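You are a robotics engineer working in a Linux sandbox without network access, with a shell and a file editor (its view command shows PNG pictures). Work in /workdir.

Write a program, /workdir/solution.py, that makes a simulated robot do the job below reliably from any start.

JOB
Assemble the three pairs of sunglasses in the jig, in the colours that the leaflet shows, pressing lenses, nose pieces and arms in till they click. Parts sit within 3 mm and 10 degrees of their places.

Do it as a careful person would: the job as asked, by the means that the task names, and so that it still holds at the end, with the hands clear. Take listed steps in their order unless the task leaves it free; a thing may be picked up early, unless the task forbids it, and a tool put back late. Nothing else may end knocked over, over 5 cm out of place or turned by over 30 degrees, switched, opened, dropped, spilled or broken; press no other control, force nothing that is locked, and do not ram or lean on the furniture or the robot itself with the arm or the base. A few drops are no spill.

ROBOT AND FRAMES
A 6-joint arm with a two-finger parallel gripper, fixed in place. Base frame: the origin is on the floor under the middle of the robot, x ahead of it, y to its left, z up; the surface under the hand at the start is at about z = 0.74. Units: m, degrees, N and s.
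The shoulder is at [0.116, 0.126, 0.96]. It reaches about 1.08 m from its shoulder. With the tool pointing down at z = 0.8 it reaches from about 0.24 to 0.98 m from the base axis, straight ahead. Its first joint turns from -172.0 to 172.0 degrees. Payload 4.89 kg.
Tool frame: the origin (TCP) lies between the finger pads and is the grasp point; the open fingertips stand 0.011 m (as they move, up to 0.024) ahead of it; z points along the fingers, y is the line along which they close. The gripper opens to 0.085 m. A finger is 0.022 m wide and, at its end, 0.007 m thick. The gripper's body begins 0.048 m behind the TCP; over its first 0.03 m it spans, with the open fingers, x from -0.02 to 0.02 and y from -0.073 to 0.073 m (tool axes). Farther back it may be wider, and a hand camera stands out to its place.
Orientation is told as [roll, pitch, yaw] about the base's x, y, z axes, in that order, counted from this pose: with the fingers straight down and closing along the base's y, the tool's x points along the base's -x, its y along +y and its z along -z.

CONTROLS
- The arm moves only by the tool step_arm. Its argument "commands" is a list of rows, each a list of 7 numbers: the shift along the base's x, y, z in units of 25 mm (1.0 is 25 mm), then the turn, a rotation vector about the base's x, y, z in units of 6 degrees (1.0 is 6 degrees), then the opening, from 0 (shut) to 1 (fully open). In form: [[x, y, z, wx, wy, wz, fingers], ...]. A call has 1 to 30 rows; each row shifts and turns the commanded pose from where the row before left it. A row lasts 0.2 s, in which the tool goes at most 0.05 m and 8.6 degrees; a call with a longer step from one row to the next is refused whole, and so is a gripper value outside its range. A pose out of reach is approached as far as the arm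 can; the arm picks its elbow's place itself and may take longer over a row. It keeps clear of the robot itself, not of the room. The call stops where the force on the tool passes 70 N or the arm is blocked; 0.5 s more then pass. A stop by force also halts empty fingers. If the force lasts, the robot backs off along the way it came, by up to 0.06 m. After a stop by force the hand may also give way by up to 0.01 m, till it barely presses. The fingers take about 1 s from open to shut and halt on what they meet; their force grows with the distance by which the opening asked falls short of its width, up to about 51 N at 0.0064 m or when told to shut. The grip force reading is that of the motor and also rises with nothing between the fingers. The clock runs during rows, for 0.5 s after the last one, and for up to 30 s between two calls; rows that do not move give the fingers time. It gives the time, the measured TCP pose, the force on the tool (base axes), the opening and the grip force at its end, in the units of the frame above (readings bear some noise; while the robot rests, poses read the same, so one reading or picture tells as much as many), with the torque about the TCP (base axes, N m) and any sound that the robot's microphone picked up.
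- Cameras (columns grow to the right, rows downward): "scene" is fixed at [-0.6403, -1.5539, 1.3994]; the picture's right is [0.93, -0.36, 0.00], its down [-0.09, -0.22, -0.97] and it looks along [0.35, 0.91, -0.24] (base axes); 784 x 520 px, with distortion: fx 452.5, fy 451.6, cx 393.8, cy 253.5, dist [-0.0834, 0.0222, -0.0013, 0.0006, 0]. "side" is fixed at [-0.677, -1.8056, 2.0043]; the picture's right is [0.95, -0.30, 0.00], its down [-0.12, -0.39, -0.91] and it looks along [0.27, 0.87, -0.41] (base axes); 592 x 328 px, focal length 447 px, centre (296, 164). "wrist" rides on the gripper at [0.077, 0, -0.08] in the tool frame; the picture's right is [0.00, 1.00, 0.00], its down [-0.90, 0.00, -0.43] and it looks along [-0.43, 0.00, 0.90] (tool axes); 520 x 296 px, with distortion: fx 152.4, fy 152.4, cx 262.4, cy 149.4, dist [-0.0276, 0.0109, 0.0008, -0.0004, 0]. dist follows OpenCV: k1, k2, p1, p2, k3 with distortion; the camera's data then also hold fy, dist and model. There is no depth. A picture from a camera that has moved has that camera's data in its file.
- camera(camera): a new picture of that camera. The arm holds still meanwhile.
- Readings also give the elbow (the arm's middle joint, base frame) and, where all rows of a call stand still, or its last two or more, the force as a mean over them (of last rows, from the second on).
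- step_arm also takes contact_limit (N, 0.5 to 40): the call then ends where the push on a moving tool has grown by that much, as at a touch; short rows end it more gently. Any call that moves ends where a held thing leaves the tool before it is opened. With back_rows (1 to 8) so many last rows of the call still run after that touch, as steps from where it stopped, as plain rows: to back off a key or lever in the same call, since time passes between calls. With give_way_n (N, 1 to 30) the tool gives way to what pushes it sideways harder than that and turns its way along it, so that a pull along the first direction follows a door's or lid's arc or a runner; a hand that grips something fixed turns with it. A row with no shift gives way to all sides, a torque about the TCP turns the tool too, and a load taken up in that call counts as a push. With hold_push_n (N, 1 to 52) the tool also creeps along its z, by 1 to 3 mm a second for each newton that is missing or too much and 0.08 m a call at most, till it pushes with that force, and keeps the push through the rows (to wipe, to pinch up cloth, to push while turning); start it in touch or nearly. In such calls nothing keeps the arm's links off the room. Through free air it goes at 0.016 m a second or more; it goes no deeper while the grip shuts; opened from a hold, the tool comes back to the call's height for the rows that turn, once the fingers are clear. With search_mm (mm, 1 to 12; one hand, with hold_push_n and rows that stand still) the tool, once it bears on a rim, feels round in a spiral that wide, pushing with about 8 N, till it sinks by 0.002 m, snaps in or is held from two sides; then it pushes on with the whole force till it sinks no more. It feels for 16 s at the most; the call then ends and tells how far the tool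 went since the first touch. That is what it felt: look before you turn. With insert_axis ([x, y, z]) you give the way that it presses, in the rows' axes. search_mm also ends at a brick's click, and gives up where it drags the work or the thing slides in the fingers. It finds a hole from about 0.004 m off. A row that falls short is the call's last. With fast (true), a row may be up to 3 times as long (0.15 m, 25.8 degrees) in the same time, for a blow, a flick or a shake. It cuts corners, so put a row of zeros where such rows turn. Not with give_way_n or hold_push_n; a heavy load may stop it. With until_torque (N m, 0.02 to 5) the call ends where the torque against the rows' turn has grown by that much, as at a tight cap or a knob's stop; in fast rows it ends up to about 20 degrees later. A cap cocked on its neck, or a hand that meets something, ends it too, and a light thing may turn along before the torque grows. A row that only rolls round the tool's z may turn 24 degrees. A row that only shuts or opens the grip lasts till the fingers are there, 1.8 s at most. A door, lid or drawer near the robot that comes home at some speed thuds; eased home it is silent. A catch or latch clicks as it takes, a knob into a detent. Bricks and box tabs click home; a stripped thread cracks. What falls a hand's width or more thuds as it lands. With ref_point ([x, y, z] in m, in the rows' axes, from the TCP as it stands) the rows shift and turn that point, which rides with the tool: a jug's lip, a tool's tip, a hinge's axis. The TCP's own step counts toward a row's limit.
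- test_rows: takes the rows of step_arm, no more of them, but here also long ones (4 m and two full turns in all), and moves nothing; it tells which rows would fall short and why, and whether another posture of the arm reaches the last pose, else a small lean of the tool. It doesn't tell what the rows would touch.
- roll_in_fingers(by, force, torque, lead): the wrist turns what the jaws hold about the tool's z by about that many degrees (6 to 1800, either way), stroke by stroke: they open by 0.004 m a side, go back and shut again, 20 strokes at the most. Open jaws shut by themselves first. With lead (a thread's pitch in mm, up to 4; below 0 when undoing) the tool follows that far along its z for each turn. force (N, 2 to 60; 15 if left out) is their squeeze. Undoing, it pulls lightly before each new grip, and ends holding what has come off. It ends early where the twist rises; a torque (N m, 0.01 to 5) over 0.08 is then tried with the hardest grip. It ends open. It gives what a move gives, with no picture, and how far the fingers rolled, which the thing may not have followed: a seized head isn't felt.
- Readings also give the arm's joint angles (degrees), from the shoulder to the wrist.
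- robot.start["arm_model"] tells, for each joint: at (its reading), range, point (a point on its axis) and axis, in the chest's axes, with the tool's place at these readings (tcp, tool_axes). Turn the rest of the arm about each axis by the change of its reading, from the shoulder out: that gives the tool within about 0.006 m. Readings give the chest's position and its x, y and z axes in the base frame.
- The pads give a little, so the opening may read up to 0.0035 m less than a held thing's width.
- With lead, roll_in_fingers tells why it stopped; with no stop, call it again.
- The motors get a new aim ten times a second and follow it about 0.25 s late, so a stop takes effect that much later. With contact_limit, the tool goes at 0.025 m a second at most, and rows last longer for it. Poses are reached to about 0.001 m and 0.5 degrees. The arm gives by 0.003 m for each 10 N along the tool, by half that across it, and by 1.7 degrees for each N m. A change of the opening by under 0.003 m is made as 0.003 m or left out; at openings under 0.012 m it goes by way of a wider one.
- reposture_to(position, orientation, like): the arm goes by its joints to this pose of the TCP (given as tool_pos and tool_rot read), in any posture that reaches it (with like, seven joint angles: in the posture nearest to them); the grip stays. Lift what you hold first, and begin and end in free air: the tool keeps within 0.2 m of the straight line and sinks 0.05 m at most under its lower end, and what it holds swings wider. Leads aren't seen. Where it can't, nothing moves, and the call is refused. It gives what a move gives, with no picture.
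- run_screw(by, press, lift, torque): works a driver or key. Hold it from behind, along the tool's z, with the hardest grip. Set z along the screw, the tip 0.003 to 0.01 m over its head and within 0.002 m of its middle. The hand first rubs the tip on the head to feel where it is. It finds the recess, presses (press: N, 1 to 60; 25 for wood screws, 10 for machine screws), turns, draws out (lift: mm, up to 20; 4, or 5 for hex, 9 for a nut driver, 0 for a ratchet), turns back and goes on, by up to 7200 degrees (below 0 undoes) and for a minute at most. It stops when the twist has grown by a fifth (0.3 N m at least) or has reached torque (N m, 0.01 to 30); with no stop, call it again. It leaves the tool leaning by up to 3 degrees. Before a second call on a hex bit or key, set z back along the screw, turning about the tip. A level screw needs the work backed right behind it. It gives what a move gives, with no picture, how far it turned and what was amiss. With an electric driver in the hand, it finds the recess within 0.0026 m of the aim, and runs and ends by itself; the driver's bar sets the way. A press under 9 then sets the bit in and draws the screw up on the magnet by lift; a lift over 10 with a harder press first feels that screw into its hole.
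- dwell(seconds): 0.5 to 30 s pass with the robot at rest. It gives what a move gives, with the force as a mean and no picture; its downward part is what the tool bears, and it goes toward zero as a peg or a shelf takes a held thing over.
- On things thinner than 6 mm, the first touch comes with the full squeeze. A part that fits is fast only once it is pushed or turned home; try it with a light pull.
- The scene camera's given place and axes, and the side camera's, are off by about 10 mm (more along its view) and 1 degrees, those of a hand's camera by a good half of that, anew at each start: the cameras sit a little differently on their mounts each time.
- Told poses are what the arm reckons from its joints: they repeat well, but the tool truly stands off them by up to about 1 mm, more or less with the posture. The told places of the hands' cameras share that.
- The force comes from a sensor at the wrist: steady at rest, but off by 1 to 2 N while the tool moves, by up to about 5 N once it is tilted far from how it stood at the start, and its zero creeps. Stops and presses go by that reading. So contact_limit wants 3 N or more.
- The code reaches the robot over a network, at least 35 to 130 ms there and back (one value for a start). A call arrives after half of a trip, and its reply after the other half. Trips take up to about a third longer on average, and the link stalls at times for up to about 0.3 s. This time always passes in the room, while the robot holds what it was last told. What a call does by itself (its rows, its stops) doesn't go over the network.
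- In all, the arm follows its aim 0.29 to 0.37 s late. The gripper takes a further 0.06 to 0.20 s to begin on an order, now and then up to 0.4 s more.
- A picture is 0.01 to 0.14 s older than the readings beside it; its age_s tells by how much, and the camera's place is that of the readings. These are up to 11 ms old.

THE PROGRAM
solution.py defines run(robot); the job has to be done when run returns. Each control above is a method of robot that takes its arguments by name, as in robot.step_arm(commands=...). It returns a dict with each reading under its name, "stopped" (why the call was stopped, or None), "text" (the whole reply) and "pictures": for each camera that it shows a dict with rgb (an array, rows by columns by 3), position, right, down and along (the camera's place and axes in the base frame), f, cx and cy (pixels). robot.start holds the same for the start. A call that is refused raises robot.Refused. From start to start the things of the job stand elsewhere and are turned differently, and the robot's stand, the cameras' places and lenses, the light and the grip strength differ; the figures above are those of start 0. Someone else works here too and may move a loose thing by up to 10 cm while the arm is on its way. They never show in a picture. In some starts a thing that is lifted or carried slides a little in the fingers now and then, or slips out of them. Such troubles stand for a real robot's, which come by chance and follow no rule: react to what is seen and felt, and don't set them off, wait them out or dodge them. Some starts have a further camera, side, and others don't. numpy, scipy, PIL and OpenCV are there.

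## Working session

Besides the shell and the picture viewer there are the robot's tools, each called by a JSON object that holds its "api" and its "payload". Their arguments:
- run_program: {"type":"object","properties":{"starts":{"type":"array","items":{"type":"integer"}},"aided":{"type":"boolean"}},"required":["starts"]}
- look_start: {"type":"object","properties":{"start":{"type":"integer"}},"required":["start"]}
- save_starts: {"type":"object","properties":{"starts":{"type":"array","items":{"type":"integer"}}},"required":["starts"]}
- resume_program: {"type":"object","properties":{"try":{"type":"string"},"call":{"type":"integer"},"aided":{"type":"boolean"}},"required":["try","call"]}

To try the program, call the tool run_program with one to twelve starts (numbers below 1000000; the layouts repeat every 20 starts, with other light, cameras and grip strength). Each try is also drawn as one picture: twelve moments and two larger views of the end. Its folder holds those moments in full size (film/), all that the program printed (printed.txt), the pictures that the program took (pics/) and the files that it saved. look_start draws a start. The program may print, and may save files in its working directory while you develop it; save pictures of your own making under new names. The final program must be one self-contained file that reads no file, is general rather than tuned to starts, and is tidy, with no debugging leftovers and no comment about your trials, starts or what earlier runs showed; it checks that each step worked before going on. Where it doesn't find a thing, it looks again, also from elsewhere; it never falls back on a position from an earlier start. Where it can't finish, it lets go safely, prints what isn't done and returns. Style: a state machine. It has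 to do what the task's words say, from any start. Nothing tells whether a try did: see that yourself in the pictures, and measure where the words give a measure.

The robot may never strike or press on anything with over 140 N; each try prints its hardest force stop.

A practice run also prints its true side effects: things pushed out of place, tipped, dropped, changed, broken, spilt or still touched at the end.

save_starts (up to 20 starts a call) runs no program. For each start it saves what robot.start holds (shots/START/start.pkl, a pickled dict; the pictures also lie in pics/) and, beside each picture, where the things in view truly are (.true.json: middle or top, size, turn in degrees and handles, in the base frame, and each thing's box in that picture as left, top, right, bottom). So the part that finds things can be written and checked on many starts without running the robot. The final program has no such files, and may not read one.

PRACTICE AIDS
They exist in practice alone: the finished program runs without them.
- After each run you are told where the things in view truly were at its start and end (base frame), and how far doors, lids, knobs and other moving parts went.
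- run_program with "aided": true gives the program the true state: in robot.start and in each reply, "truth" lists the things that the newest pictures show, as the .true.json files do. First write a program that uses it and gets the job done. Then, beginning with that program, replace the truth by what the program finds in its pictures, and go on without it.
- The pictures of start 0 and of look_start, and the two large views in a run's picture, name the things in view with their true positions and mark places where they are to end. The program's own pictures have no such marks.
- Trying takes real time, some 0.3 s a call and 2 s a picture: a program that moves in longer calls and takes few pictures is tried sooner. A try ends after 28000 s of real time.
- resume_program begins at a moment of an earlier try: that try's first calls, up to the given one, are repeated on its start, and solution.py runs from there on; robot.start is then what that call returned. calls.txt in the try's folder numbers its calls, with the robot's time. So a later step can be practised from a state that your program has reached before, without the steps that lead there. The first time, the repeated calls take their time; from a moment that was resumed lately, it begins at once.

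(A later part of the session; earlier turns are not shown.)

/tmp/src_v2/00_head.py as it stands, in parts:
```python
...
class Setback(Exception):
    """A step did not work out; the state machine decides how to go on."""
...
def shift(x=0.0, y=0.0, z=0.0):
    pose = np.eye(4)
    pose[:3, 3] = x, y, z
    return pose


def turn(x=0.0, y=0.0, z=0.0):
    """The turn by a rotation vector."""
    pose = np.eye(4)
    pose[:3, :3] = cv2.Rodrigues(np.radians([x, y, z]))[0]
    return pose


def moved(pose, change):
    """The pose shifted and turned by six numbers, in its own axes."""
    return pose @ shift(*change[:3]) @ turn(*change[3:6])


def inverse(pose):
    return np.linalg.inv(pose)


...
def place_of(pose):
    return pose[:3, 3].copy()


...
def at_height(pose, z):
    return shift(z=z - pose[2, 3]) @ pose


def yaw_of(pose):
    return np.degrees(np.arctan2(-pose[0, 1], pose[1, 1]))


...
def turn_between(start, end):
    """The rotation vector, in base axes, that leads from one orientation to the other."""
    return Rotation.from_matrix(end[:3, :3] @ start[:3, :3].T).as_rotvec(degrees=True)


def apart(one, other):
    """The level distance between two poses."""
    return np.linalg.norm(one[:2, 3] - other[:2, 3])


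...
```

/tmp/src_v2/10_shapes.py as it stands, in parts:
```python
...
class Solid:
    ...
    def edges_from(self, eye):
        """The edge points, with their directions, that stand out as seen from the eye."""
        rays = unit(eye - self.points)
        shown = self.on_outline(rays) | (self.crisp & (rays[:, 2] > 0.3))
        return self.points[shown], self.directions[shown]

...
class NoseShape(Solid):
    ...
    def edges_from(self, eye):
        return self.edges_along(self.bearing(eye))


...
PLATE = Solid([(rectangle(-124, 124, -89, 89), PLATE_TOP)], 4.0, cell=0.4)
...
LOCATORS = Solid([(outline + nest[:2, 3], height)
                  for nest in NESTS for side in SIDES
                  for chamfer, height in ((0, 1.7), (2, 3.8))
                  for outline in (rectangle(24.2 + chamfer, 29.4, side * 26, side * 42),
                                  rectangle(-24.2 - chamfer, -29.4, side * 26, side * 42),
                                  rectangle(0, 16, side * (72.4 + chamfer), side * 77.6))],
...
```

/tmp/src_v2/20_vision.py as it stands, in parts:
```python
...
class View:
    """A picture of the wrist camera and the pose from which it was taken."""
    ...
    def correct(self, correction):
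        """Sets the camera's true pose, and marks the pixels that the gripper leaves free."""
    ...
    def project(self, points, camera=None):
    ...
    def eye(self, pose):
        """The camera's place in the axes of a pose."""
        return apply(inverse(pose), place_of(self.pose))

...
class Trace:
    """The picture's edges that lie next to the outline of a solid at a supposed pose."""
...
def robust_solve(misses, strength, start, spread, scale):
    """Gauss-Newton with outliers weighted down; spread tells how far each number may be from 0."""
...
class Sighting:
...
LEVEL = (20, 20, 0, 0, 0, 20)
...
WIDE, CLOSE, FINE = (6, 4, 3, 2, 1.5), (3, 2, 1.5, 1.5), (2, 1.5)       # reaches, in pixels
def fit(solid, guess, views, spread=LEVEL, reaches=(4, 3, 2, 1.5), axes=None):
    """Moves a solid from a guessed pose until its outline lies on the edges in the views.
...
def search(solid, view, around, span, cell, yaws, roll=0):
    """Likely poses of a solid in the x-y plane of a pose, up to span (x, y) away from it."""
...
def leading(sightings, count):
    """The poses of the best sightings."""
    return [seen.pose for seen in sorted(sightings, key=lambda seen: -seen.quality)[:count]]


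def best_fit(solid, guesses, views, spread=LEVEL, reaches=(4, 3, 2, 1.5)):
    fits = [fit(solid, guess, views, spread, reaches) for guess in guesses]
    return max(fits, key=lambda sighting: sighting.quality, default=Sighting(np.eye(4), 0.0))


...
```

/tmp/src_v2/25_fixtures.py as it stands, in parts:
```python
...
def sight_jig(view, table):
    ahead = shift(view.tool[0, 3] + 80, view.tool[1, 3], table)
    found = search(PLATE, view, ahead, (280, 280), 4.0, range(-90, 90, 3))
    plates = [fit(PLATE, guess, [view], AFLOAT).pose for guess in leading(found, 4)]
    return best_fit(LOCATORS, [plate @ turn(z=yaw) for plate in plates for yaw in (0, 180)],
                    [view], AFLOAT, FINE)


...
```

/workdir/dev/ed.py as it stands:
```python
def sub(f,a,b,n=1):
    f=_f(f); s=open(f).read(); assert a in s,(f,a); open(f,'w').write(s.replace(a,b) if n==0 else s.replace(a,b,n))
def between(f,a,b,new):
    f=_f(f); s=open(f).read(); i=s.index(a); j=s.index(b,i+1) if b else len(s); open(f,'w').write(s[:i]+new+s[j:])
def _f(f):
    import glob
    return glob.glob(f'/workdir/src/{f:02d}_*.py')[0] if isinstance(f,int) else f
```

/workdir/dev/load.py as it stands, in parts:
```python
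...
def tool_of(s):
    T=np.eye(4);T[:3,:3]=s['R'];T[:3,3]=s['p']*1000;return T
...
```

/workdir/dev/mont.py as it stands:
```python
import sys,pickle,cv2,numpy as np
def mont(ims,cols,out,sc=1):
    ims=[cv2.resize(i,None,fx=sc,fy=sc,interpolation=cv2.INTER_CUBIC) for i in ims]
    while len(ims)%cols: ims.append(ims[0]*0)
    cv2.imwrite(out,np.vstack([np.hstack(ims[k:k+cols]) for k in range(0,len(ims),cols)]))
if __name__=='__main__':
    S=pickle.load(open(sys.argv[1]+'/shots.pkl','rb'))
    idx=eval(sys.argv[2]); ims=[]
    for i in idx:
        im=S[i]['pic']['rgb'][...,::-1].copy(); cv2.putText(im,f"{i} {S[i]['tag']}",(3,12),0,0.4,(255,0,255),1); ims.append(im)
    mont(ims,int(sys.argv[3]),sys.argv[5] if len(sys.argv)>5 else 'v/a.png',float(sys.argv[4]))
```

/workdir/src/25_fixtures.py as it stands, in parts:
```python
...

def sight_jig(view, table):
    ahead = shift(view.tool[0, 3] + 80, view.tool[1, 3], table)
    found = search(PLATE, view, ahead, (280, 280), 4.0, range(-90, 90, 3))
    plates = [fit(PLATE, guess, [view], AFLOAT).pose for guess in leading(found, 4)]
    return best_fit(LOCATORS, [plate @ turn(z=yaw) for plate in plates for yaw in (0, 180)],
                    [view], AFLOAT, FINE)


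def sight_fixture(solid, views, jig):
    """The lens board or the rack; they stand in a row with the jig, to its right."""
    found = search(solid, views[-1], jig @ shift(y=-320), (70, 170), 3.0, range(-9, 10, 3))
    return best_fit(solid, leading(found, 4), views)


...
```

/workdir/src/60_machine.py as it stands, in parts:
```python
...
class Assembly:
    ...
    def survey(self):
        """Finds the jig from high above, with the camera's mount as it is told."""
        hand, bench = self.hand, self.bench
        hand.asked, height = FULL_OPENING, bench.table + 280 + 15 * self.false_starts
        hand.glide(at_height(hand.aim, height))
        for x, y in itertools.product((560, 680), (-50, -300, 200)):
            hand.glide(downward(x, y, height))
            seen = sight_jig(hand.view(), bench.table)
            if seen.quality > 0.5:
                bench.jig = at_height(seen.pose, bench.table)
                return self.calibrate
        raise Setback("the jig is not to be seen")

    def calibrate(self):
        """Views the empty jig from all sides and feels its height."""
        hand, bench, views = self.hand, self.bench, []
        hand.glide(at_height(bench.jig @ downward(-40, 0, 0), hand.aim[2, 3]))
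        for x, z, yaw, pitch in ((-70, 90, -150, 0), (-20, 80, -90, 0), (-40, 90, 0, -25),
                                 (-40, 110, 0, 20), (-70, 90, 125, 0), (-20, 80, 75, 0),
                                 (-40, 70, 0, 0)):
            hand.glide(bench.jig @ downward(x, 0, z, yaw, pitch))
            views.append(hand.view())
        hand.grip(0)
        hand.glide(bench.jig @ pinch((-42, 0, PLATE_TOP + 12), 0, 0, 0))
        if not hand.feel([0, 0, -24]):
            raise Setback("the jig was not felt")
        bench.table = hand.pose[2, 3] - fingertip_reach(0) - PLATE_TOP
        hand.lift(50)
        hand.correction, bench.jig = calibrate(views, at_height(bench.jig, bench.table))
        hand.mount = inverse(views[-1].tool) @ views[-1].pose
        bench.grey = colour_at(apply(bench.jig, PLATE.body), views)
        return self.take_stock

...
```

```bash
cd /workdir && export OMP_NUM_THREADS=1 OPENBLAS_NUM_THREADS=1 PYTHONPATH=$PYTHONPATH:dev:. && cat > dev/t.py <<'E'
from ed import *
between(25,'def calibrate(',None,'''def resight_jig(view, jig):
    """Where the jig seems to be, near a pose, for a camera whose place is only roughly known."""
    found = [seen for z in range(-32, 33, 8)
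             for seen in search(LOCATORS, view, shift(z=z) @ jig, (44, 44), 2.0, (-2, 0, 2))]
    return best_fit(LOCATORS, leading(found, 4), [view], (20, 20, 20, 2, 2, 20))


def calibrate(views, jig):
    """Finds the camera's true place on the hand, and the jig's, whose height has been felt."""
    values, found = np.zeros(12), jig
    for scale in (50, 5, 1, 0.8):
        sightings = [resight_jig(view, found) if scale > 1 else Sighting(found, 1.0)
                     for view in views]
        traces = [Trace(view, LOCATORS.edges_from(view.eye(seen.pose)), seen.pose, 1.5)
                  for view, seen in zip(views, sightings)]

        def misses(numbers):
            return np.concatenate([
                trace.misses(moved(jig, numbers[6:]), moved(trace.view.told, numbers[:6]))
                for trace in traces])

        trust = np.concatenate([trace.strength * seen.quality ** 6
                                for trace, seen in zip(traces, sightings)])
        for _ in range(2):
            values = robust_solve(misses, trust, values, (20, 20, 20, 3, 3, 3) + LEVEL, scale)
        correction, found = moved(np.eye(4), values[:6]), moved(jig, values[6:])
        for view in views:
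            view.correct(correction)
    return correction, fit(LOCATORS, found, views, LEVEL, (1.5,))
''')
sub(60,'''        hand.correction, bench.jig = calibrate(views, at_height(bench.jig, bench.table))
''','''        correction, seen = calibrate(views, at_height(bench.jig, bench.table))
        if seen.quality < max(0.72 - 0.03 * self.false_starts, 0.6):
            raise Setback("the pictures of the jig don't agree")
        hand.correction, bench.jig = correction, seen.pose
''')
E
python dev/t.py
cat > dev/cal1.py <<'E'
from load import *
D=pickle.load(open('set/cal.pk','rb')); ref=pickle.load(open('set/cal_ref.pk','rb'))
rng=np.random.default_rng(int(sys.argv[1])); gain=float(sys.argv[2])
bad=0
for name,jig,table,A in D:
    views=[View(*a,np.eye(4)) for a in A]
    if 'start72' in name:
        c0,s=calibrate(views[1:],at_height(jig,table)); f0=s.pose; print(name,c0[:3,3],turn_between(np.eye(4),c0),s.quality)
    else: c0,f0=ref[name]
    err=rng.normal(size=6)*[4.2,4.2,7,.4,.4,.4]*gain
    E=moved(np.eye(4),err)
    for v in views: v.told=v.told@c0@inverse(E); v.correct(np.eye(4))
    t=time.process_time()
    seen=sight_jig(views[0],740.)
    j=at_height(seen.pose,table)
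    t1=time.process_time()
    c,s=calibrate(views[1:],j)
    d=inverse(E)@c
    ok=abs(d[:3,3]).max()<.4 and apart(s.pose,f0)<.3; bad+=not ok
    if not ok or seen.quality<.6: print(name,err,f'survey q {seen.quality:.2f} off {apart(j,f0):.0f} {yaw_of(j)-yaw_of(f0):.1f}', d[:3,3],f'{apart(s.pose,f0):.2f} q {s.quality:.2f} {t1-t:.1f}s {time.process_time()-t1:.1f}s','' if ok else 'BAD',flush=True)
print('bad',bad,len(D))
E
python dev/cal1.py 1 2 > /tmp/c1.txt & python dev/cal1.py 2 2.5 > /tmp/c2.txt; wait; cat /tmp/c1.txt /tmp/c2.txt
```

```text
039_start110 [ 12.8  -12.81 -34.53   0.49   2.04  -0.8 ] survey q 0.81 off 38 -1.6 [-7.9  42.59 21.03] 47.64 q 0.33 0.4s 2.7s BAD
040_start46 [ -9.87   1.34 -29.93  -0.     0.72  -0.19] survey q 0.42 off 20 179.5 [-0.04  0.05 -0.02] 0.02 q 0.71 0.4s 3.5s 
049_start123 [ 4.61 -8.95 25.6   1.62 -0.85  0.3 ] survey q 0.28 off 273 1.3 [-17.41   5.23 -20.52] 268.98 q 0.29 0.4s 2.3s BAD
051_start72 [ -4.5   -0.05 -19.66] [-0.12 -0.29  0.09] 0.878232003026171
051_start72 [ -4.45  -0.49 -19.67] [-0.23 -0.31 -0.02] 0.8955699966424207
051_start72 [ -5.26   2.8  -34.41   2.48  -0.56  -0.58] survey q 0.37 off 30 1.6 [-0. -0.  0.] 0.00 q 0.90 0.4s 3.3s 
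bad 2 47
033_start16 [ -1.78   9.12 -19.77  -0.42   0.24   1.8 ] survey q 0.40 off 24 1.8 [-0.  0.  0.] 0.00 q 0.89 0.4s 3.4s 
036_start21 [ 0.92 10.5  41.56  0.27 -0.28 -0.77] survey q 0.45 off 17 -0.1 [ 0.01  0.   -0.  ] 0.01 q 0.91 0.4s 3.0s 
036_start23 [-16.06 -25.56  20.98   0.07   1.51  -0.01] survey q 0.26 off 271 -1.7 [ 15.65  15.07 -23.38] 274.66 q 0.26 0.4s 1.9s BAD
049_start115 [ 10.95   5.33 -34.47   0.12  -1.26   1.14] survey q 0.31 off 215 93.0 [ 4.02 -6.66  2.66] 200.72 q 0.26 0.4s 2.2s BAD
050_start64 [ 13.9    3.15 -30.22  -1.97  -0.32   1.29] survey q 0.32 off 286 -99.4 [-18.51  12.55  29.44] 275.71 q 0.18 0.4s 1.8s BAD
050_start68 [11.81 -6.18 -8.26  2.85  2.13  0.95] survey q 0.71 off 37 0.3 [-17.79  30.06  15.45] 45.02 q 0.20 0.4s 2.8s BAD
050_start69 [ -4.78   6.82 -39.93   0.11  -0.76  -1.29] survey q 0.35 off 216 -91.3 [ 9.44  3.59 31.44] 209.43 q 0.23 0.4s 1.7s BAD
051_start72 [ -4.5   -0.05 -19.66] [-0.12 -0.29  0.09] 0.878232003026171
051_start72 [ -4.45  -0.49 -19.67] [-0.23 -0.31 -0.02] 0.8955699966424207
051_start73 [ 7.62 -7.23 25.35  0.55 -1.36  0.76] survey q 0.47 off 4 1.3 [-0.    0.01 -0.  ] 0.00 q 0.91 0.4s 3.2s 
bad 5 47
```

```bash
cd /workdir && export OMP_NUM_THREADS=1 OPENBLAS_NUM_THREADS=1 PYTHONPATH=$PYTHONPATH:dev:. && cat > dev/t.py <<'E'
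from ed import *
between(25,'def sight_jig(','def sight_fixture','''UNCALIBRATED = (20, 20, 20, 2, 2, 20)


def sight_jig(view, table):
    x, y, _ = place_of(view.tool)
    found = [seen for z in (-28, -14, 0, 14, 28) for seen in search(
        PLATE, view, shift(x + 80, y, table + z), (280, 280), 4.0, range(-90, 90, 3))]
    plates = [fit(PLATE, guess, [view], UNCALIBRATED).pose for guess in leading(found, 10)]
    return best_fit(LOCATORS, [plate @ turn(z=yaw) for plate in plates for yaw in (0, 180)],
                    [view], UNCALIBRATED, FINE)


''')
sub(25,"(44, 44), 2.0","(60, 60), 2.0")
sub(25,"[view], (20, 20, 20, 2, 2, 20))","[view], UNCALIBRATED)")
sub(60,"bench.jig = at_height(seen.pose, bench.table)","bench.jig = shift(*seen.pose[:2, 3], bench.table) @ turn(z=yaw_of(seen.pose))")
sub('dev/cal1.py',"j=at_height(seen.pose,table)","j=shift(*seen.pose[:2,3],table)@turn(z=yaw_of(seen.pose))")
E
python dev/t.py
python dev/cal1.py 1 2 > /tmp/c1.txt & python dev/cal1.py 2 2.5 > /tmp/c2.txt; wait; cat /tmp/c1.txt /tmp/c2.txt
```

```text
051_start72 [ -4.5   -0.05 -19.66] [-0.12 -0.29  0.09] 0.878232003026171
051_start72 [ -4.45  -0.49 -19.67] [-0.23 -0.31 -0.02] 0.8955699966424207
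bad 0 47
051_start72 [ -4.5   -0.05 -19.66] [-0.12 -0.29  0.09] 0.878232003026171
051_start72 [ -4.45  -0.49 -19.67] [-0.23 -0.31 -0.02] 0.8955699966424207
bad 0 47
```

```bash
cd /workdir && cat src/40_kinds.py src/27_leaflet.py; cat dev/nb.sh
```

```text
# ---------------------------------------------------------------- the four kinds of part

@dataclass(eq=False)
class Grip:
    tool: np.ndarray        # the tool's pose in the part's axes
    width: float
    opening: float          # on the way in
    cost: float
    direct: bool = True     # otherwise the part has to be set down and gripped anew
    grounded: bool = False  # the fingertips go down onto what the part lies on
    twist: tuple = (0, 0, 0)    # how the jaws turn the part as they shut on it
    lie: float = 0.0        # how far the part is rolled about its y when it is set down

    def resembles(self, tool):
        return apart(self.tool, tool) < 5 and abs(np.diag(inverse(self.tool) @ tool)).min() > 0.99


def pinch(point, yaw, pitch, width, along=0.0):
    """The tool pose whose fingertips end at a point, so far along their width."""
    return downward(*point, yaw, pitch) @ shift(-along, 0, -fingertip_reach(width))


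def sine(angle):
    return np.sin(np.radians(abs(angle)))


def is_level(pose):
    return tilt_of(pose) < 0.8


def is_standing(pose):
    return pose[2, 1] > 0.9


def is_on_edge(pose):
    return abs(pose[2, 0]) > 0.7


def roll_of(pose):
    """The turn about its own y that would bring a part's z uppermost."""
    return np.degrees(np.arctan2(pose[2, 0], pose[2, 2]))


class Kind:
    """How a kind of part is found, gripped and fitted."""

    palette = PLASTICS
    unlit_share = 30            # the percentage of it that is likely to be free of glints
    symmetries = (0,)
    rolls = (0,)                # the ways up in which it can lie, as turns about its y
    mistakes = [np.eye(4)]      # changes of its pose that leave its outline much the same
    spread = LEVEL
    least_quality = 0.68
    doubt = 0.08                # what falls short of that by so much is worth a closer look
    squeeze = 20.0              # how far the fingers are told to close beyond its width
    lift = 28.0
    detent = 0.0                # how far over its seat it rests until it is pressed in
    top, straddle = 0.0, 0.0    # the height at which it is pressed, and the opening for that
    most_askew = 6.0            # how far it may be turned in its seat before it is pressed
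    twists = ()                 # the turns that help it in under the fingertips
    bulge = 0.0                 # how far its underside stands out beyond its edges
    store_looks = ((210, 0, 15),)       # a look is the camera's distance, a yaw and a pitch
    swings = (0, 80, -40)               # each new look at a thing comes from another side

    def swung(self, looks, attempt):
        return np.add(looks, (0, self.swings[attempt % len(self.swings)], 0))

    def is_plausible(self, colour, shades):
        return any(has_hue(shade, self.palette.get(colour, (1, 1, 1))) for shade in shades)

    def store(self, bench):
        """The middle of the place where parts of this kind are kept."""
        return apply(bench.jig, [0, 200, 0])

    def hideouts(self, bench):
        """The spots at which it may be missed unless they are looked at closely."""
        return []

    def close_looks(self, pose):
        return (150, 0, -5), (160, -90, -8), (155, -60, 20)

    def rests(self, bench, part):
        """Where a part that is awkward to grip can be set down."""
        return [bench.jig @ shift(x, y) @ turn(z=yaw) @ shift(*-self.solid.middle[:2])
                for x in (-100, 20) for y in (220, 320, 420) for yaw in range(0, 360, 90)]

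    def lying(self, rest, roll):
        """The pose of a part that is set down rolled, on the same ground."""
        rolled = self.solid.rolled(roll)
        sunk = self.solid.floor - apply(rolled, self.solid.points)[:, 2].min()
        return shift(z=sunk) @ rest @ rolled

    def edge_grips(self, pose, ys):
        """Grips across the faces of a part that stands on edge, to set it down so that it tips."""
        width, roll = self.solid.face - self.solid.floor, roll_of(pose)
        for (rank, y), yaw, gap, (z, grounded) in itertools.product(
                enumerate(ys), (90, -90), (14, 6), self.edge_depths):
            middle = shift(0, y, self.solid.middle[2]) @ turn(y=roll)
            yield Grip(middle @ pinch((0, 0, z), yaw, 0, width), width, width + gap,
                       14 + rank + z - gap / 3, direct=False, grounded=grounded,
                       twist=(0, wrapped(roll, 90), 0), lie=-48 * np.sign(roll))

    def guesses(self, bench, view, spot, span):
        """Likely poses of parts that lie on the table or on what stands there."""
        guesses = []
        for roll, height in itertools.product(self.rolls, (PLATE_TOP / 2, POST_TOP)):
            plane, found = shift(*spot[:2], bench.table + height), []
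            likely = search(self.solid, view, plane, (span, span), *self.raster, roll)
            for pose in leading(likely, 12):
                middle = apply(pose, self.solid.middle)
                ray = place_of(view.pose) - middle
                rise = (apply(bench.settled(self, pose), self.solid.middle) - middle)[2]
                if -12 < rise < 22:
                    found.append(bench.settled(self, shift(*ray * rise / ray[2]) @ pose))
            guesses += found[:9 // len(self.rolls) + 1]
        return guesses

    def slants(self, bench, views, spot, span, guesses):
        """Fits that are free to tilt."""
        slanted = [fit(self.solid, guess, views, LOOSE) for guess in guesses]
        for count, reaches in ((3, WIDE), (1, WIDE), (2, FINE), (1, FINE)):
            slanted += [fit(self.solid, pose @ mistake, views, LOOSE, reaches)
                        for pose in leading(slanted, count) for mistake in self.mistakes]
        return slanted

    def credited(self, bench, views, seen):
        """A sighting, with what speaks for or against it besides the edges."""
        return seen

    def sightings(self, bench, views, spot, span, earlier):
        """A tilt shows poorly, so a part lies as guessed unless a slant fits clearly better."""
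        guesses = earlier + self.guesses(bench, views[-1], spot, span)
        found = [fit(self.solid, guess, views, self.spread, CLOSE) for guess in guesses]
        for seen in self.slants(bench, views, spot, span, guesses) if len(views) > 1 else ():
            skin = apply(seen.pose, np.vstack([self.solid.points, self.solid.body]))
            gap = np.percentile(skin[:, 2] - bench.ground(self, skin), 2)
            if -5 < gap < 8 and not is_standing(seen.pose):
                found.append(Sighting(seen.pose, seen.quality - 0.08))
        return [self.credited(bench, views, seen) for seen in found]

    def sight_held(self, view, pose):
        return fit(self.outline, pose, [view], self.in_hand, WIDE, view.fingertips())


class Frame(Kind):
    """Held by the peg on its bridge, and laid between the locators."""

    name, solid, outline, raster = "frame", FRAME, FRAME, (2.0, range(0, 360, 6))
    seats = [np.eye(4)]
    in_hand = (3, 1, 0.1, 0.3, 0.3, 10)

    def guesses(self, bench, view, spot, span):
        return [guess @ turn(z=yaw) for guess in super().guesses(bench, view, spot, span)
                for yaw in (0, 180)]

    def grips(self, pose):
        for pitch, yaw in itertools.product((0, -12, -18, -24), range(0, 360, 15)):
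            point = (0, PEG_Y, RIM_TOP + 1.0 + 5 * sine(pitch))
            yield Grip(pinch(point, yaw, pitch, PEG_WIDTH, 6 * bool(pitch)), PEG_WIDTH, 14, -pitch,
                       direct=is_level(pose))


class Lens(Kind):
    """Held by its edges, let into its rim and pressed in with the fingertips."""

    name, solid, outline, raster = "lens", LENS, LENS_FACE, (1.5, range(0, 180, 10))
    seats = [shift(side * RIM_X, 0, LENS_SEAT) for side in SIDES]
    palette, unlit_share, symmetries = TINTS, 15, (0, 180)
    store_looks = (160, -90, -8), (165, -90, 20)
    in_hand = (3, 0, 0, 0, 0, 0)
    squeeze, detent, top, straddle = 4.0, 1.2, LENS_OVER, 22.0
    most_askew, twists = 10.0, (3, 6, 0, -3, -6, -10, 10)
    bulge, least_quality = LENS_UNDER - LENS_EDGE / 2, 0.6

    # The planes in which it can lean on a post.
    LEANS = [turn(z=way) @ shift(12) @ turn(y=tilt) @ shift(out, 0, LENS_UNDER)
             for way in range(0, 360, 30) for tilt, out in ((34, 3), (24, 16))]

    def store(self, bench):
        return apply(bench.board, [0, 0, POST_TOP])

    def rests(self, bench, part):
        return [post @ shift(z=LENS_UNDER) @ turn(z=90) for post in bench.posts()]

    def guesses(self, bench, view, spot, span):
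        guesses = super().guesses(bench, view, spot, span)
        for post in bench.posts():
            if apart(post, shift(*spot)) < span + 20:
                level = search(LENS, view, post @ shift(z=LENS_UNDER), (15, 15), *self.raster)
                leaning = [seen for lean in self.LEANS
                           for seen in search(LENS, view, post @ lean, (10, 8), *self.raster)]
                guesses += leading(level, 1) + leading(leaning, 6)
        return guesses

    def credited(self, bench, views, seen):
        """Its curved face can feign a slight tilt."""
        return Sighting(seen.pose, seen.quality - 0.06 * (0.8 < tilt_of(seen.pose) < 8))

    def sight_held(self, view, pose):
        """It is taken to be turned as it was picked up, unless another turn fits clearly better."""
        seen = super().sight_held(view, pose)
        turned = fit(LENS_FACE, pose, [view], (3, 1, 0.15, 0.2, 3, 5), WIDE, view.fingertips())
        clearly = np.linalg.norm(turn_between(pose, turned.pose)) > 4
        return turned if clearly and turned.quality > seen.quality + 0.1 else seen

    def overhang(self, pose):
        """The spot of a lens that overhangs its seat most, and the heading of its edge there."""
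        edge = apply(pose, LENS.points)[:, :2]
        size = np.linalg.norm(2 * edge / [LENS_LONG, LENS_SHORT], LENS_POWER, axis=1)
        most = np.argmax(np.linalg.norm(edge, axis=1) * (1 - 1 / size))
        x, y, _ = LENS.directions[most]
        return LENS.points[most] * [1, 1, 0] - [2 * y, -2 * x, 0], np.degrees(np.arctan2(-x, y))

    def grips(self, pose):
        """One that lies flat has so low an edge that only the fingertips' corners may hold it."""
        for yaw, side in itertools.product((0, 180, 90, -90), SIDES if tilt_of(pose) < 5 else ()):
            width = LENS_LONG if yaw % 180 else LENS_SHORT
            yield Grip(pinch((0, 0, -0.5), yaw, 12 * side, width, -10 * side), width, width + 7,
                       12.5 + (width - LENS_SHORT) / 2, direct=False, grounded=True)
        for yaw, askew, pitch, along, (depth, shallow), gap in itertools.product(
                (0, 180, 90, -90), (0, 13, -13), (0, 10, -10, 20, -20, 30, -30), (0, 4, -4, 7, -7),
                ((4.0, 0), (3.0, 1.5), (0.5, 12)), (7, 4.5)):
            width = LENS_LONG if yaw % 180 else LENS_SHORT
            grounded = depth < LENS_UNDER
            direct = is_level(pose) and width == LENS_SHORT and not pitch and not askew
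            cost = shallow + 6 * (not direct) + abs(pitch) / 20 + (along / 4.5) ** 2 + (7 - gap) / 2
            if not (grounded and (pitch or tilt_of(pose) > 14)):
                yield Grip(pinch((0, 0, -depth), yaw + askew, pitch, width, along), width,
                           width + gap + abs(askew) / 4, cost + abs(askew), direct, grounded,
                           twist=(0, 0, askew))


class Nose(Kind):
    """Held across its pads and pressed onto the peg."""

    name, solid, outline, raster = "nose piece", NOSE, NOSE, (1.2, range(0, 360, 12))
    seats = [shift(0, PEG_Y, RIM_TOP)]
    palette = {}
    spread = (20, 20, 0.3, 0.3, 0.3, 20)
    rolls, edge_depths = (0, 90), ((-1, False), (2, False))
    in_hand = (3, 1, 0.15, 0.2, 0.5, 1)
    detent, top = 2.2, NOSE_HIGH
    least_quality, doubt = 0.42, 0.04

    TURNS = [turn(z=yaw) @ turn(x=nod) @ turn(y=roll)
             for yaw in range(0, 360, 10) for nod in (-18, 0, 18) for roll in range(-60, 91, 30)]

    def hideouts(self, bench):
        return [apply(part.pose, [side * RIM_X, 0, 0])
                for part in bench.parts if part.fitted and part.kind is FRAMES for side in SIDES]

    def either_way_up(self, poses):
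        return [pose @ NOSE.rolled(roll) for pose in poses for roll in (0, 180)]

    def guesses(self, bench, view, spot, span):
        return self.either_way_up(super().guesses(bench, view, spot, span))

    def sightings(self, bench, views, spot, span, earlier):
        """On edge it hardly shows which side is its top, so that is taken to be as before."""
        return [seen for seen in super().sightings(bench, views, spot, span, earlier)
                if all(seen.pose[:2, 2] @ pose[:2, 2] > -0.8 for pose in earlier)]

    def slants(self, bench, views, spot, span, guesses):
        """On a frame it can lie in any attitude, so all of them are tried."""
        found = search_space(NOSE, views, np.r_[spot[:2], bench.table + 14], min(span + 10, 55),
                             self.TURNS)
        likely = leading([self.credited(bench, views, seen) for seen in found], 20)
        return [fit(NOSE, guess, views, LOOSE, CLOSE)
                for guess in guesses + self.either_way_up(likely)]

    def credited(self, bench, views, seen):
        """Its edges are like those of any small bar, but it is grey and has its own shades."""
        agreement, tinge = np.mean([shading(NOSE, seen.pose, view, bench.grey)
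                                    for view in views], axis=0)
        return Sighting(seen.pose, seen.quality + 0.3 * (agreement - 0.8) - 4 * (tinge - 0.015))

    def grips(self, pose):
        """One that isn't right way up is taken by its ends and given a quarter turn at a time."""
        roll = 90 * round(roll_of(pose) / 90)
        face, (_, y, z) = NOSE.rolled(roll), NOSE.middle
        bottom = z - (NOSE_WIDTH if roll % 180 else NOSE_HIGH) / 2
        for side, pitch in itertools.product(SIDES, (58, 52)):
            if abs(wrapped(roll + 90 * side)) < abs(roll):
                tool = pinch((-1.5 * side, y, bottom + 1.3), 90 - 90 * side, pitch, NOSE_LONG, -11)
                yield Grip(face @ tool, NOSE_LONG, NOSE_LONG + 10, (58 - pitch) / 3,
                           direct=False, lie=-roll - 90 * side)
        if roll % 180:
            yield from self.edge_grips(pose, (-4, -10, 2))
            return
        for pitch, yaw, gap, along in itertools.product(
                (0, -12, -22), (90, -90), (11, 5), (0, 6, -6)):
            point = (0, -4, max(2.8, 1.0 + (11 - along) * sine(pitch)))
            yield Grip(face @ pinch(point, yaw, pitch, NOSE_WIDTH, along), NOSE_WIDTH,
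                       NOSE_WIDTH + gap, 12 + point[2] - pitch - gap / 3 + abs(along) / 2,
                       direct=is_level(pose) and not pitch and not roll, lie=roll)
        for yaw, along in itertools.product((0, 180), (0, 5, -5)):
            yield Grip(face @ pinch((0, y, 2.8), yaw, 0, NOSE_LONG, along), NOSE_LONG,
                       NOSE_LONG + 8, 20 + abs(along) / 2, direct=False, lie=roll)


class Arm(Kind):
    """Drawn from the rack by its bend and pressed into its socket.

    One that has fallen is laid across two lens posts, taken from there at a slant and racked again.
    """

    name, solid, raster = "arm", ARM, (2.0, range(0, 360, 3))
    seats = [shift(side * SOCKET_X, SOCKET_Y, SOCKET_FLOOR) @ UPRIGHT for side in SIDES]
    rolls, edge_depths = (0, 180), ((-1, True),)
    mistakes = [shift(y=y) for y in (-14, -7, 7, 14)] + [ARM.rolled(-25), ARM.rolled(25)] + [
        end @ turn(y=roll) for end in (np.eye(4), shift(y=ARM_LONG) @ turn(z=180))
        for roll in (0, 90, 180, 270)]
    store_looks, swings = ((210, -70, 0), (210, -110, 0)), (0, 18, -18)
    lift, detent, least_quality = 50.0, 2.5, 0.6

    def is_plausible(self, colour, shades):
        """It is too thin to show its colour purely."""
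        return True

    def store(self, bench):
        return apply(bench.rack, [0, 0, 110])

    def close_looks(self, pose):
        if is_standing(pose):
            return self.store_looks
        return np.add(super().close_looks(pose), (30, 0, 0))

    def rests(self, bench, part):
        if is_on_edge(part.pose):
            return super().rests(bench, part)
        across = [bench.board @ shift(24, y, POST_TOP + ARM_THICK / 2) @ turn(z=90)
                  @ turn(y=180 * (part.pose[2, 2] < 0)) for y in POST_ROWS]
        there = any(abs(pose - part.pose)[:3, :3].max() < 0.3 and apart(pose, part.pose) < 15
                    for pose in across)
        return bench.slots() if there else across

    def sightings(self, bench, views, spot, span, earlier):
        """A racked one shows poorly, but there is nothing to mistake it for."""
        if spot[2] < bench.table + RACK_TOP + 15:
            return super().sightings(bench, views, spot, span, earlier)
        guesses = [slot @ shift(y=17) @ turn(x, 0, z) @ shift(y=-17)
                   for x in (-3, 0, 3) for z in (-2, 2)
                   for slot in bench.slots() if apart(slot, shift(*spot)) < span + 20]
        fits = [fit(RACKED_ARM, guess, views, (0.3, 0.3, 0, 2, 2, 2), CLOSE)
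                for guess in filter(is_standing, earlier + guesses)]
        return [Sighting(seen.pose, seen.quality + 0.12) for seen in fits]

    def credited(self, bench, views, seen):
        """Any long edge looks much like a lying arm, so its hook has to show too."""
        hook = fit(ARM_HOOK, seen.pose, views, STEADY, (1.5,))
        return Sighting(seen.pose, min(seen.quality, hook.quality + 0.1))

    def sight_held(self, view, pose):
        """Its sides tell how it leans one way; seen edge-on, only its shoulder tells the other."""
        eye = view.eye(pose)
        edge_on = abs(eye[0]) > abs(eye[2])
        seen = fit(ARM, pose, [view], (0, 0.5, 0, 1, 0, not edge_on), CLOSE, view.fingertips())
        end = fit(SHOULDERS[int(eye[0] > 0)], seen.pose, [view], (0, 0, 0, 0, 10, 0), WIDE,
                  view.fingertips())
        return Sighting(end.pose if edge_on and end.quality > 0.5 else seen.pose, seen.quality)

    def grips(self, pose):
        if is_standing(pose):
            for yaw, pitch in itertools.product((90, -90), (0, 12, -12, 24, -24)):
                tool = inverse(UPRIGHT) @ pinch((0, -2, 105), yaw, pitch, ARM_THICK) @ shift(z=10)
                yield Grip(tool, ARM_THICK, 17, 3.0 * (yaw < 0) + abs(pitch) / 4)
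            return
        if is_on_edge(pose):
            yield from self.edge_grips(pose, (62, 48, 76, 34, 90, 20))
            return
        face, twist = turn(y=roll_of(pose)), (0, wrapped(roll_of(pose), 90), 0)
        for y, pitch in itertools.product((66, 60), (45, 38, 52)):
            yield Grip(face @ pinch((0, y, -5), 90, pitch, 9), 9, 22, abs(pitch - 45) / 7,
                       direct=False, twist=twist)
        for y, yaw, gap in itertools.product((62, 48, 76, 34, 90, 20), (90, -90), (14, 6)):
            width = np.interp(y, (8.5, 100), (12, 7.2))
            yield Grip(face @ pinch((0, y, -1), yaw, 0, width), width, width + gap,
                       abs(y - 62) / 7 + (14 - gap) / 2, direct=False, grounded=True, twist=twist)


FRAMES, LENSES, NOSES, ARMS = KINDS = Frame(), Lens(), Nose(), Arm()
# ---------------------------------------------------------------- reading the leaflet

# The drawing of the finished job: the jig's outline, and the step from one pair to the next.
DRAWN_OUTLINE = np.array([[41.1, 6.4], [14.8, -54.9], [11.6, -54.5], [-51.9, -5.4],
                          [-25.9, 56.2], [-22.3, 56.5]])
DRAWN_JIG = Solid([(DRAWN_OUTLINE, 0.2)], 2.0, floor=-0.2, crisp_top=True)
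DRAWING_ON_PAGE, DRAWN_STEP = shift(-82, 25), np.array([21.2, -16.4, 0])
DRAWN_LENS = np.linspace([-17.5, 33.0, 0], [-21.0, 25.5, 0], 12)
DRAWN_ARMS = np.vstack([np.linspace([x, y, 0], [x + 12, y, 0], 20)
                        for x, y in ((-8.0, 38.1), (-27.3, -7.5))])
BLANK_PAPER = np.linspace([-1.0, 48.0, 0], [18.0, 48.0, 0], 20)


def named_once_each(colours, palette):
    """Shares out a palette's names among as many colours, whatever the light they are seen in."""
    light = np.exp(np.log(np.add(colours, 1e-3)).mean() - np.log(list(palette.values())).mean())
    (gap, names), (next_gap, _), *_ = sorted(
        (sum(colour_gap(seen / light, palette[name]) for seen, name in zip(colours, order)), order)
        for order in itertools.permutations(palette))
    if next_gap < gap + 0.1:
        raise Setback("the leaflet's colours can't be told apart")
    return names


def read_colours(leaflet, view):
    """The colours of plastic and lenses for each pair, from the near nest to the far one."""
    found = search(DRAWN_JIG, view, leaflet @ DRAWING_ON_PAGE, (50, 50), 1.5, range(-6, 7, 3))
    seen = best_fit(DRAWN_JIG, leading(found, 3), [view], (10, 10, 10, 2, 2, 2), WIDE)
    if seen.quality < 0.5:
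        raise Setback("the leaflet's drawing is not to be seen")
    plastics, tints = [], []
    for nest in range(len(NESTS)):
        paper, arm, lens = (colour_at(apply(seen.pose, points + nest * DRAWN_STEP), [view], 50)
                            for points in (BLANK_PAPER, DRAWN_ARMS, DRAWN_LENS))
        plastics.append(arm / paper)
        tints.append(lens / paper)
    return list(zip(named_once_each(plastics, PLASTICS), named_once_each(tints, TINTS)))
#!/bin/bash
# brief of a nose recovery
grep "^       \[\|^   grip \[\|SETBACK\|heard\|\] rake\|\] search\|\] check" runs/$1/log.txt | sed -E 's/^ +\[[^]]*\] //; s/true-est \[[^]]*\]//; s/^ +grip \[[^]]*\]/      G/; s/take \[[^]]*\]//; s/ +/ /g' | cut -c1-90 | awk '/^q/{printf "\n%s",$0;next}{printf " ;%s",$0}'; echo
```

```bash
cd /workdir && export OMP_NUM_THREADS=1 OPENBLAS_NUM_THREADS=1 PYTHONPATH=$PYTHONPATH:dev:. && python - <<'E'
from ed import *
sub(60,"max(0.72 - 0.03","max(0.75 - 0.03")
E
cat dev/drop.py dev/x4.py; grep -n "DROP" runs/051_start69/log.txt | head -30; ls runs/051_start69 | head -30; tail -40 runs/051_start69/printed.txt | cut -c1-200
```

```text
# drops a carried part at a random moment, at most once for each task
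MAXFAIL, MAXT = 40, 7000
_rng = []; _dropped = set(); _rows = Hand.rows_along
def _rows2(self, poses):
    rows, A = _rows(self, poses), _A[0]
    if not _rng: _rng.append(np.random.default_rng(int(abs(self.pose[:3, 3]).sum() * 10) + SEED))
    names = [_sys._getframe(k).f_code.co_name for k in range(1, 7)]
    if 'carry' in names and A.task not in _dropped and A.grip.direct and apart(poses[0], poses[-1]) > 60:
        _dropped.add(A.task)
        if _rng[0].random() < DROP.get(A.task.kind.name, 0):
            k = max(0, int(_rng[0].integers(len(rows))) - 1); log('   DROP', k, len(rows), desc(poses[k]))
            for r in rows[k:]: r[6] = (self.opening + 9) / 85
            self.cut = poses[min(k + 3, len(poses) - 1)]
            return rows[:k + 3]
    return rows
Hand.rows_along = _rows2
_glide = Hand.glide
def _glide2(self, goal, stride=40.0):
    self.cut = None; _glide(self, goal, stride)
    if self.cut is not None:
        self.aim = self.cut; self.asked = self.opening; raise Setback('DROPPED')
Hand.glide = _glide2
SEED, DROP = 5, {'lens': 0.35, 'frame': 0.25, 'nose piece': 0.35, 'arm': 0.3}
111:   DROP 8 13 [689.8  39.2 797.3] y-0.4 t0.2
112:   SETBACK DROPPED
152:   DROP 2 8 [ 709.  -257.9  809.8] y-98.6 t0.0
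153:   SETBACK DROPPED
268:   DROP 1 9 [ 816.2 -354.7  809.8] y-90.4 t0.0
269:   SETBACK DROPPED
365:   DROP 0 6 [ 833.4 -324.3  809.7] y-91.2 t0.0
366:   SETBACK DROPPED
473:   DROP 0 10 [793.  241.9 808.6] y12.5 t0.3
474:   SETBACK DROPPED
997:   DROP 5 14 [ 660.7 -414.3  913.7] y57.6 t1.1
998:   SETBACK DROPPED
1089:   DROP 4 14 [ 716.1 -432.2  913.5] y64.1 t1.3
1090:   SETBACK DROPPED
1200:   DROP 7 15 [ 774.7 -383.8  912.6] y46.9 t16.3
1201:   SETBACK DROPPED
bench.pk
calls.txt
film
film.png
log.txt
pics
printed.txt
shots00.pk
shots01.pk
shots02.pk
shots03.pk
shots04.pk
shots05.pk
shots06.pk
shots07.pk
shots08.pk
shots09.pk
shots10.pk
shots11.pk
shots12.pk
shots13.pk
shots14.pk
shots15.pk
shots16.pk
shots17.pk
shots18.pk
shots19.pk
solution.py
states.pk
344s align white frame of pair 1: DROPPED
435s align green lens of pair 3: DROPPED
710s align blue lens of pair 1: DROPPED
938s align blue lens of pair 1: DROPPED
1233s align nose piece of pair 1: DROPPED
nose piece of pair 1: it is not to be found
2268s locate nose piece of pair 1: it is no longer where it was
2457s locate nose piece of pair 1: it is no longer where it was
nose piece of pair 1: there is no room to grip it
2646s locate nose piece of pair 1: it is no longer where it was
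nose piece of pair 1: there is no room to grip it
2836s locate nose piece of pair 1: it is no longer where it was
3152s locate nose piece of pair 1: it is no longer where it was
3936s locate nose piece of pair 1: it is no longer where it was
4529s locate nose piece of pair 1: it is no longer where it was
nose piece of pair 1: it is not to be found
5556s gauge red arm of pair 2: DROPPED
5826s gauge white arm of pair 1: DROPPED
6151s gauge white arm of pair 1: DROPPED
Not done: nose piece of pair 1
```

```bash
cd /workdir && sed -n 462,490p runs/051_start69/log.txt | cut -c1-220; grep -n "no room\|rake" runs/051_start69/log.txt | head; grep -n "true-est" runs/051_start69/log.txt | sed -n 1,60p | cut -c1-220 | grep -i nose
```

```text
   look #181 nose piece [789.8 241.2 744.3] 24 
       [2.6 2.6 2.3] q0.74 [796.8 242.6 739.8] y-77.3 t0.3 | true-est [ 0.1 -0.1  0.7] y-77.0 t0
[1212s c847] plan nose piece of pair 1
   grip [-0. -4. 27.] y90.0 t0.0 12.4 23.4 11.1 True False take [792.8 241.9 766.8] y12.7 t0.3
[1212s c847] pick nose piece of pair 1
   fit pick nose #182 q0.80 [796.9 242.6 739.8] y-77.6 t0.3 d[ 0.1 -0.   0. ] r[-0.   0.  -0.3] | true-est [-0.  -0.2  0.7] y-77.0 t0
   feel False [793.1 241.6 767.3] y12.9 t0.1 [0.2 0.6 1. ] miss [113.5 362.4 -11.6]
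   grip 0.0 -> 12.5 44.7N [793.1 241.6 767.4] y12.9 t0.1 [0.2 0.5 1.2]
[1231s c854] gauge nose piece of pair 1
   fit sight_held nose #183 q0.75 [796.8 242.  767. ] y-77.7 t0.3 d[-0.1 -0.4 -0. ] r[-0.  0. -0.] | true-est [-0.   0.5  0.5] y-77.0 t0
[1231s c855] align nose piece of pair 1
   DROP 0 10 [793.  241.9 808.6] y12.5 t0.3
   SETBACK DROPPED
[1233s c857] recover nose piece of pair 1
[1236s c859] choose nose piece of pair 1
[1236s c859] search nose piece of pair 1
   look #185 nose piece [758.  132.1 739.8] 130
   look #186 nose piece [775.5  99.8 739.8] 130
   look #187 nose piece [755.4  79.8 739.8] 130 
       [8.  8.3 8.3] q0.38 [691.  -25.7 750.9] y-90.7 t59.0 | true-est [ 74.  -90.6   6.7] y-89.0 t0
   look #190 nose piece [683.9 -29.4 753.3] 24
   look #191 nose piece [755.4  79.8 739.8] 130 
       [7.3 7.9 7.6] q0.45 [876.8 -57.9 757.4] y-176.9 t59.0 | true-est [-115.3  300.7   -3.2] y34.0 t96
   look #194 nose piece [880.3 -50.5 755.3] 24
   look #195 nose piece [755.4  79.8 739.8] 130
   look #196 nose piece [776.  279.8 739.8] 130
   look #197 nose piece [605.5 100.3 739.8] 130 
       [6.3 6.4 6.3] q0.56 [482.7  79.9 746.1] y-179.9 t89.9 
   look #200 nose piece [487.2  87.1 746.1] 24
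670:[2804s c1661] rake nose piece of pair 1
```

View /workdir/runs/051_start69/film.png

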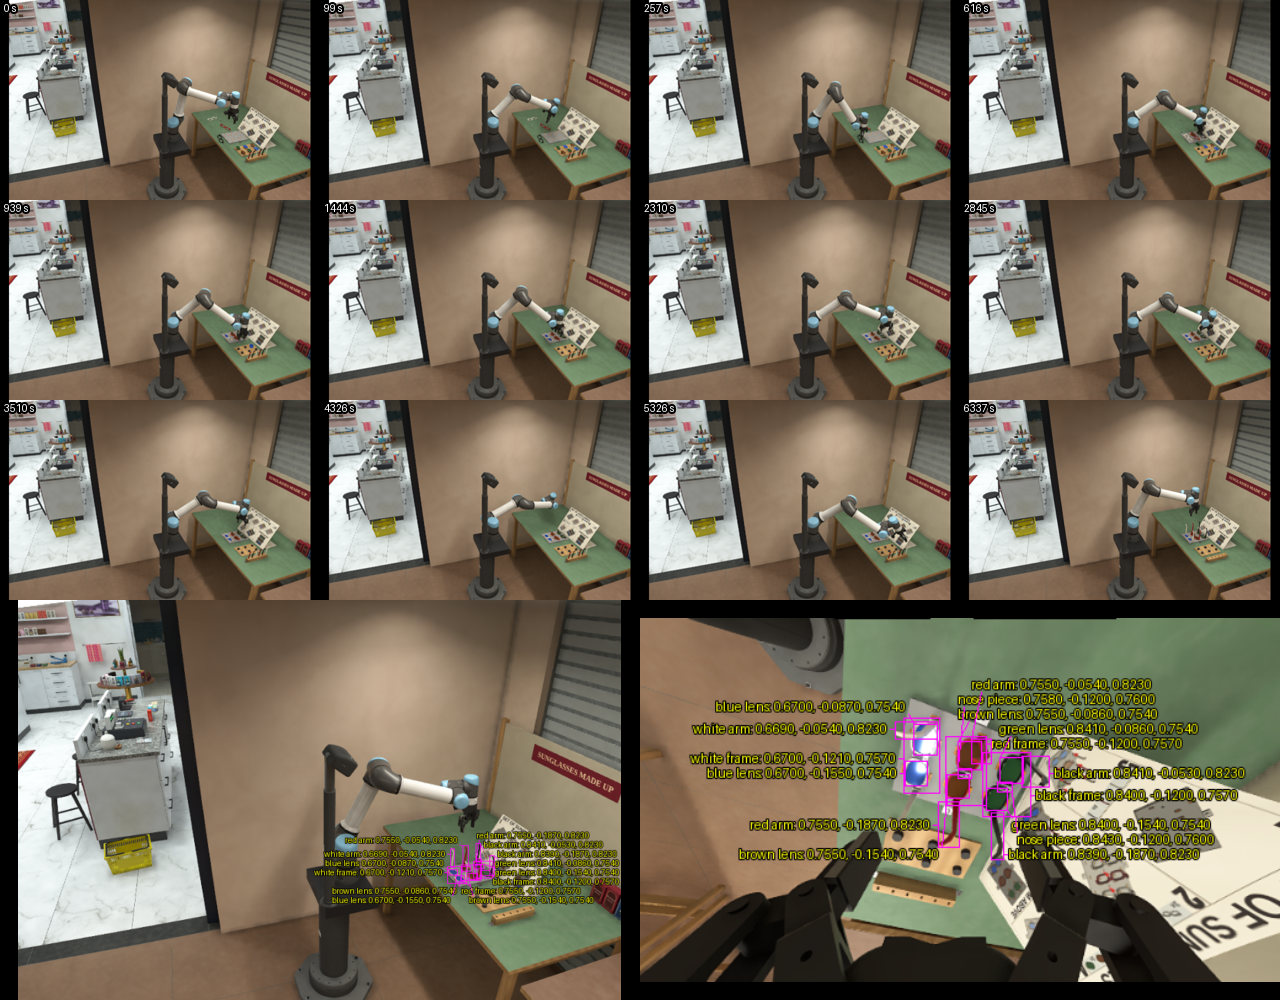

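```bash
cd /workdir && export OMP_NUM_THREADS=1 OPENBLAS_NUM_THREADS=1 PYTHONPATH=$PYTHONPATH:dev:. && cat > dev/t2.py <<'E'
from load import *
import os
out=[];n=0;last=None
for name in sorted(glob.glob('runs/051_start69/shots*.pk')):
    with open(name,'rb') as f:
        while True:
            try: s=pickle.load(f)
            except EOFError: break
            T=[t for t in s['truth'] or [] if 'nose' in t['name'] and t['centre'][1]>0]
            if n>183 and T:
                t=T[0]
                if t['centre']!=last: print(n,t)
                last=t['centre']
                v=View(s['pic'],tool_of(s),s['opening']*1000,s['corr']); c=np.array(t['centre'])*1000
                d=np.linalg.norm(c-place_of(v.pose)); uv=v.project(c[None])[0]
                k=10;size=300
                im=cv2.warpAffine(v.rgb[...,::-1].astype(np.uint8),np.array([[k,0,size/2-k*uv[0]],[0,k,size/2-k*uv[1]]]),(size,size),flags=cv2.INTER_CUBIC)
                cv2.putText(im,f'{n} {d:.0f}',(3,12),0,.4,(255,0,255))
                out.append((d,n,im))
            n+=1
out.sort(key=lambda o:o[0])
cv2.imwrite('v/a.png',np.vstack([np.hstack([o[2] for o in out[i:i+4]]) for i in (0,4)]))
E
python dev/t2.py
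```

```text
184 {'name': 'nose piece', 'centre': [0.765, 0.25, 0.752], 'size': [0.012, 0.026, 0.009], 'yaw': 34.0, 'tilt': 96, 'foot_top_z': [0.739, 0.766]}
```

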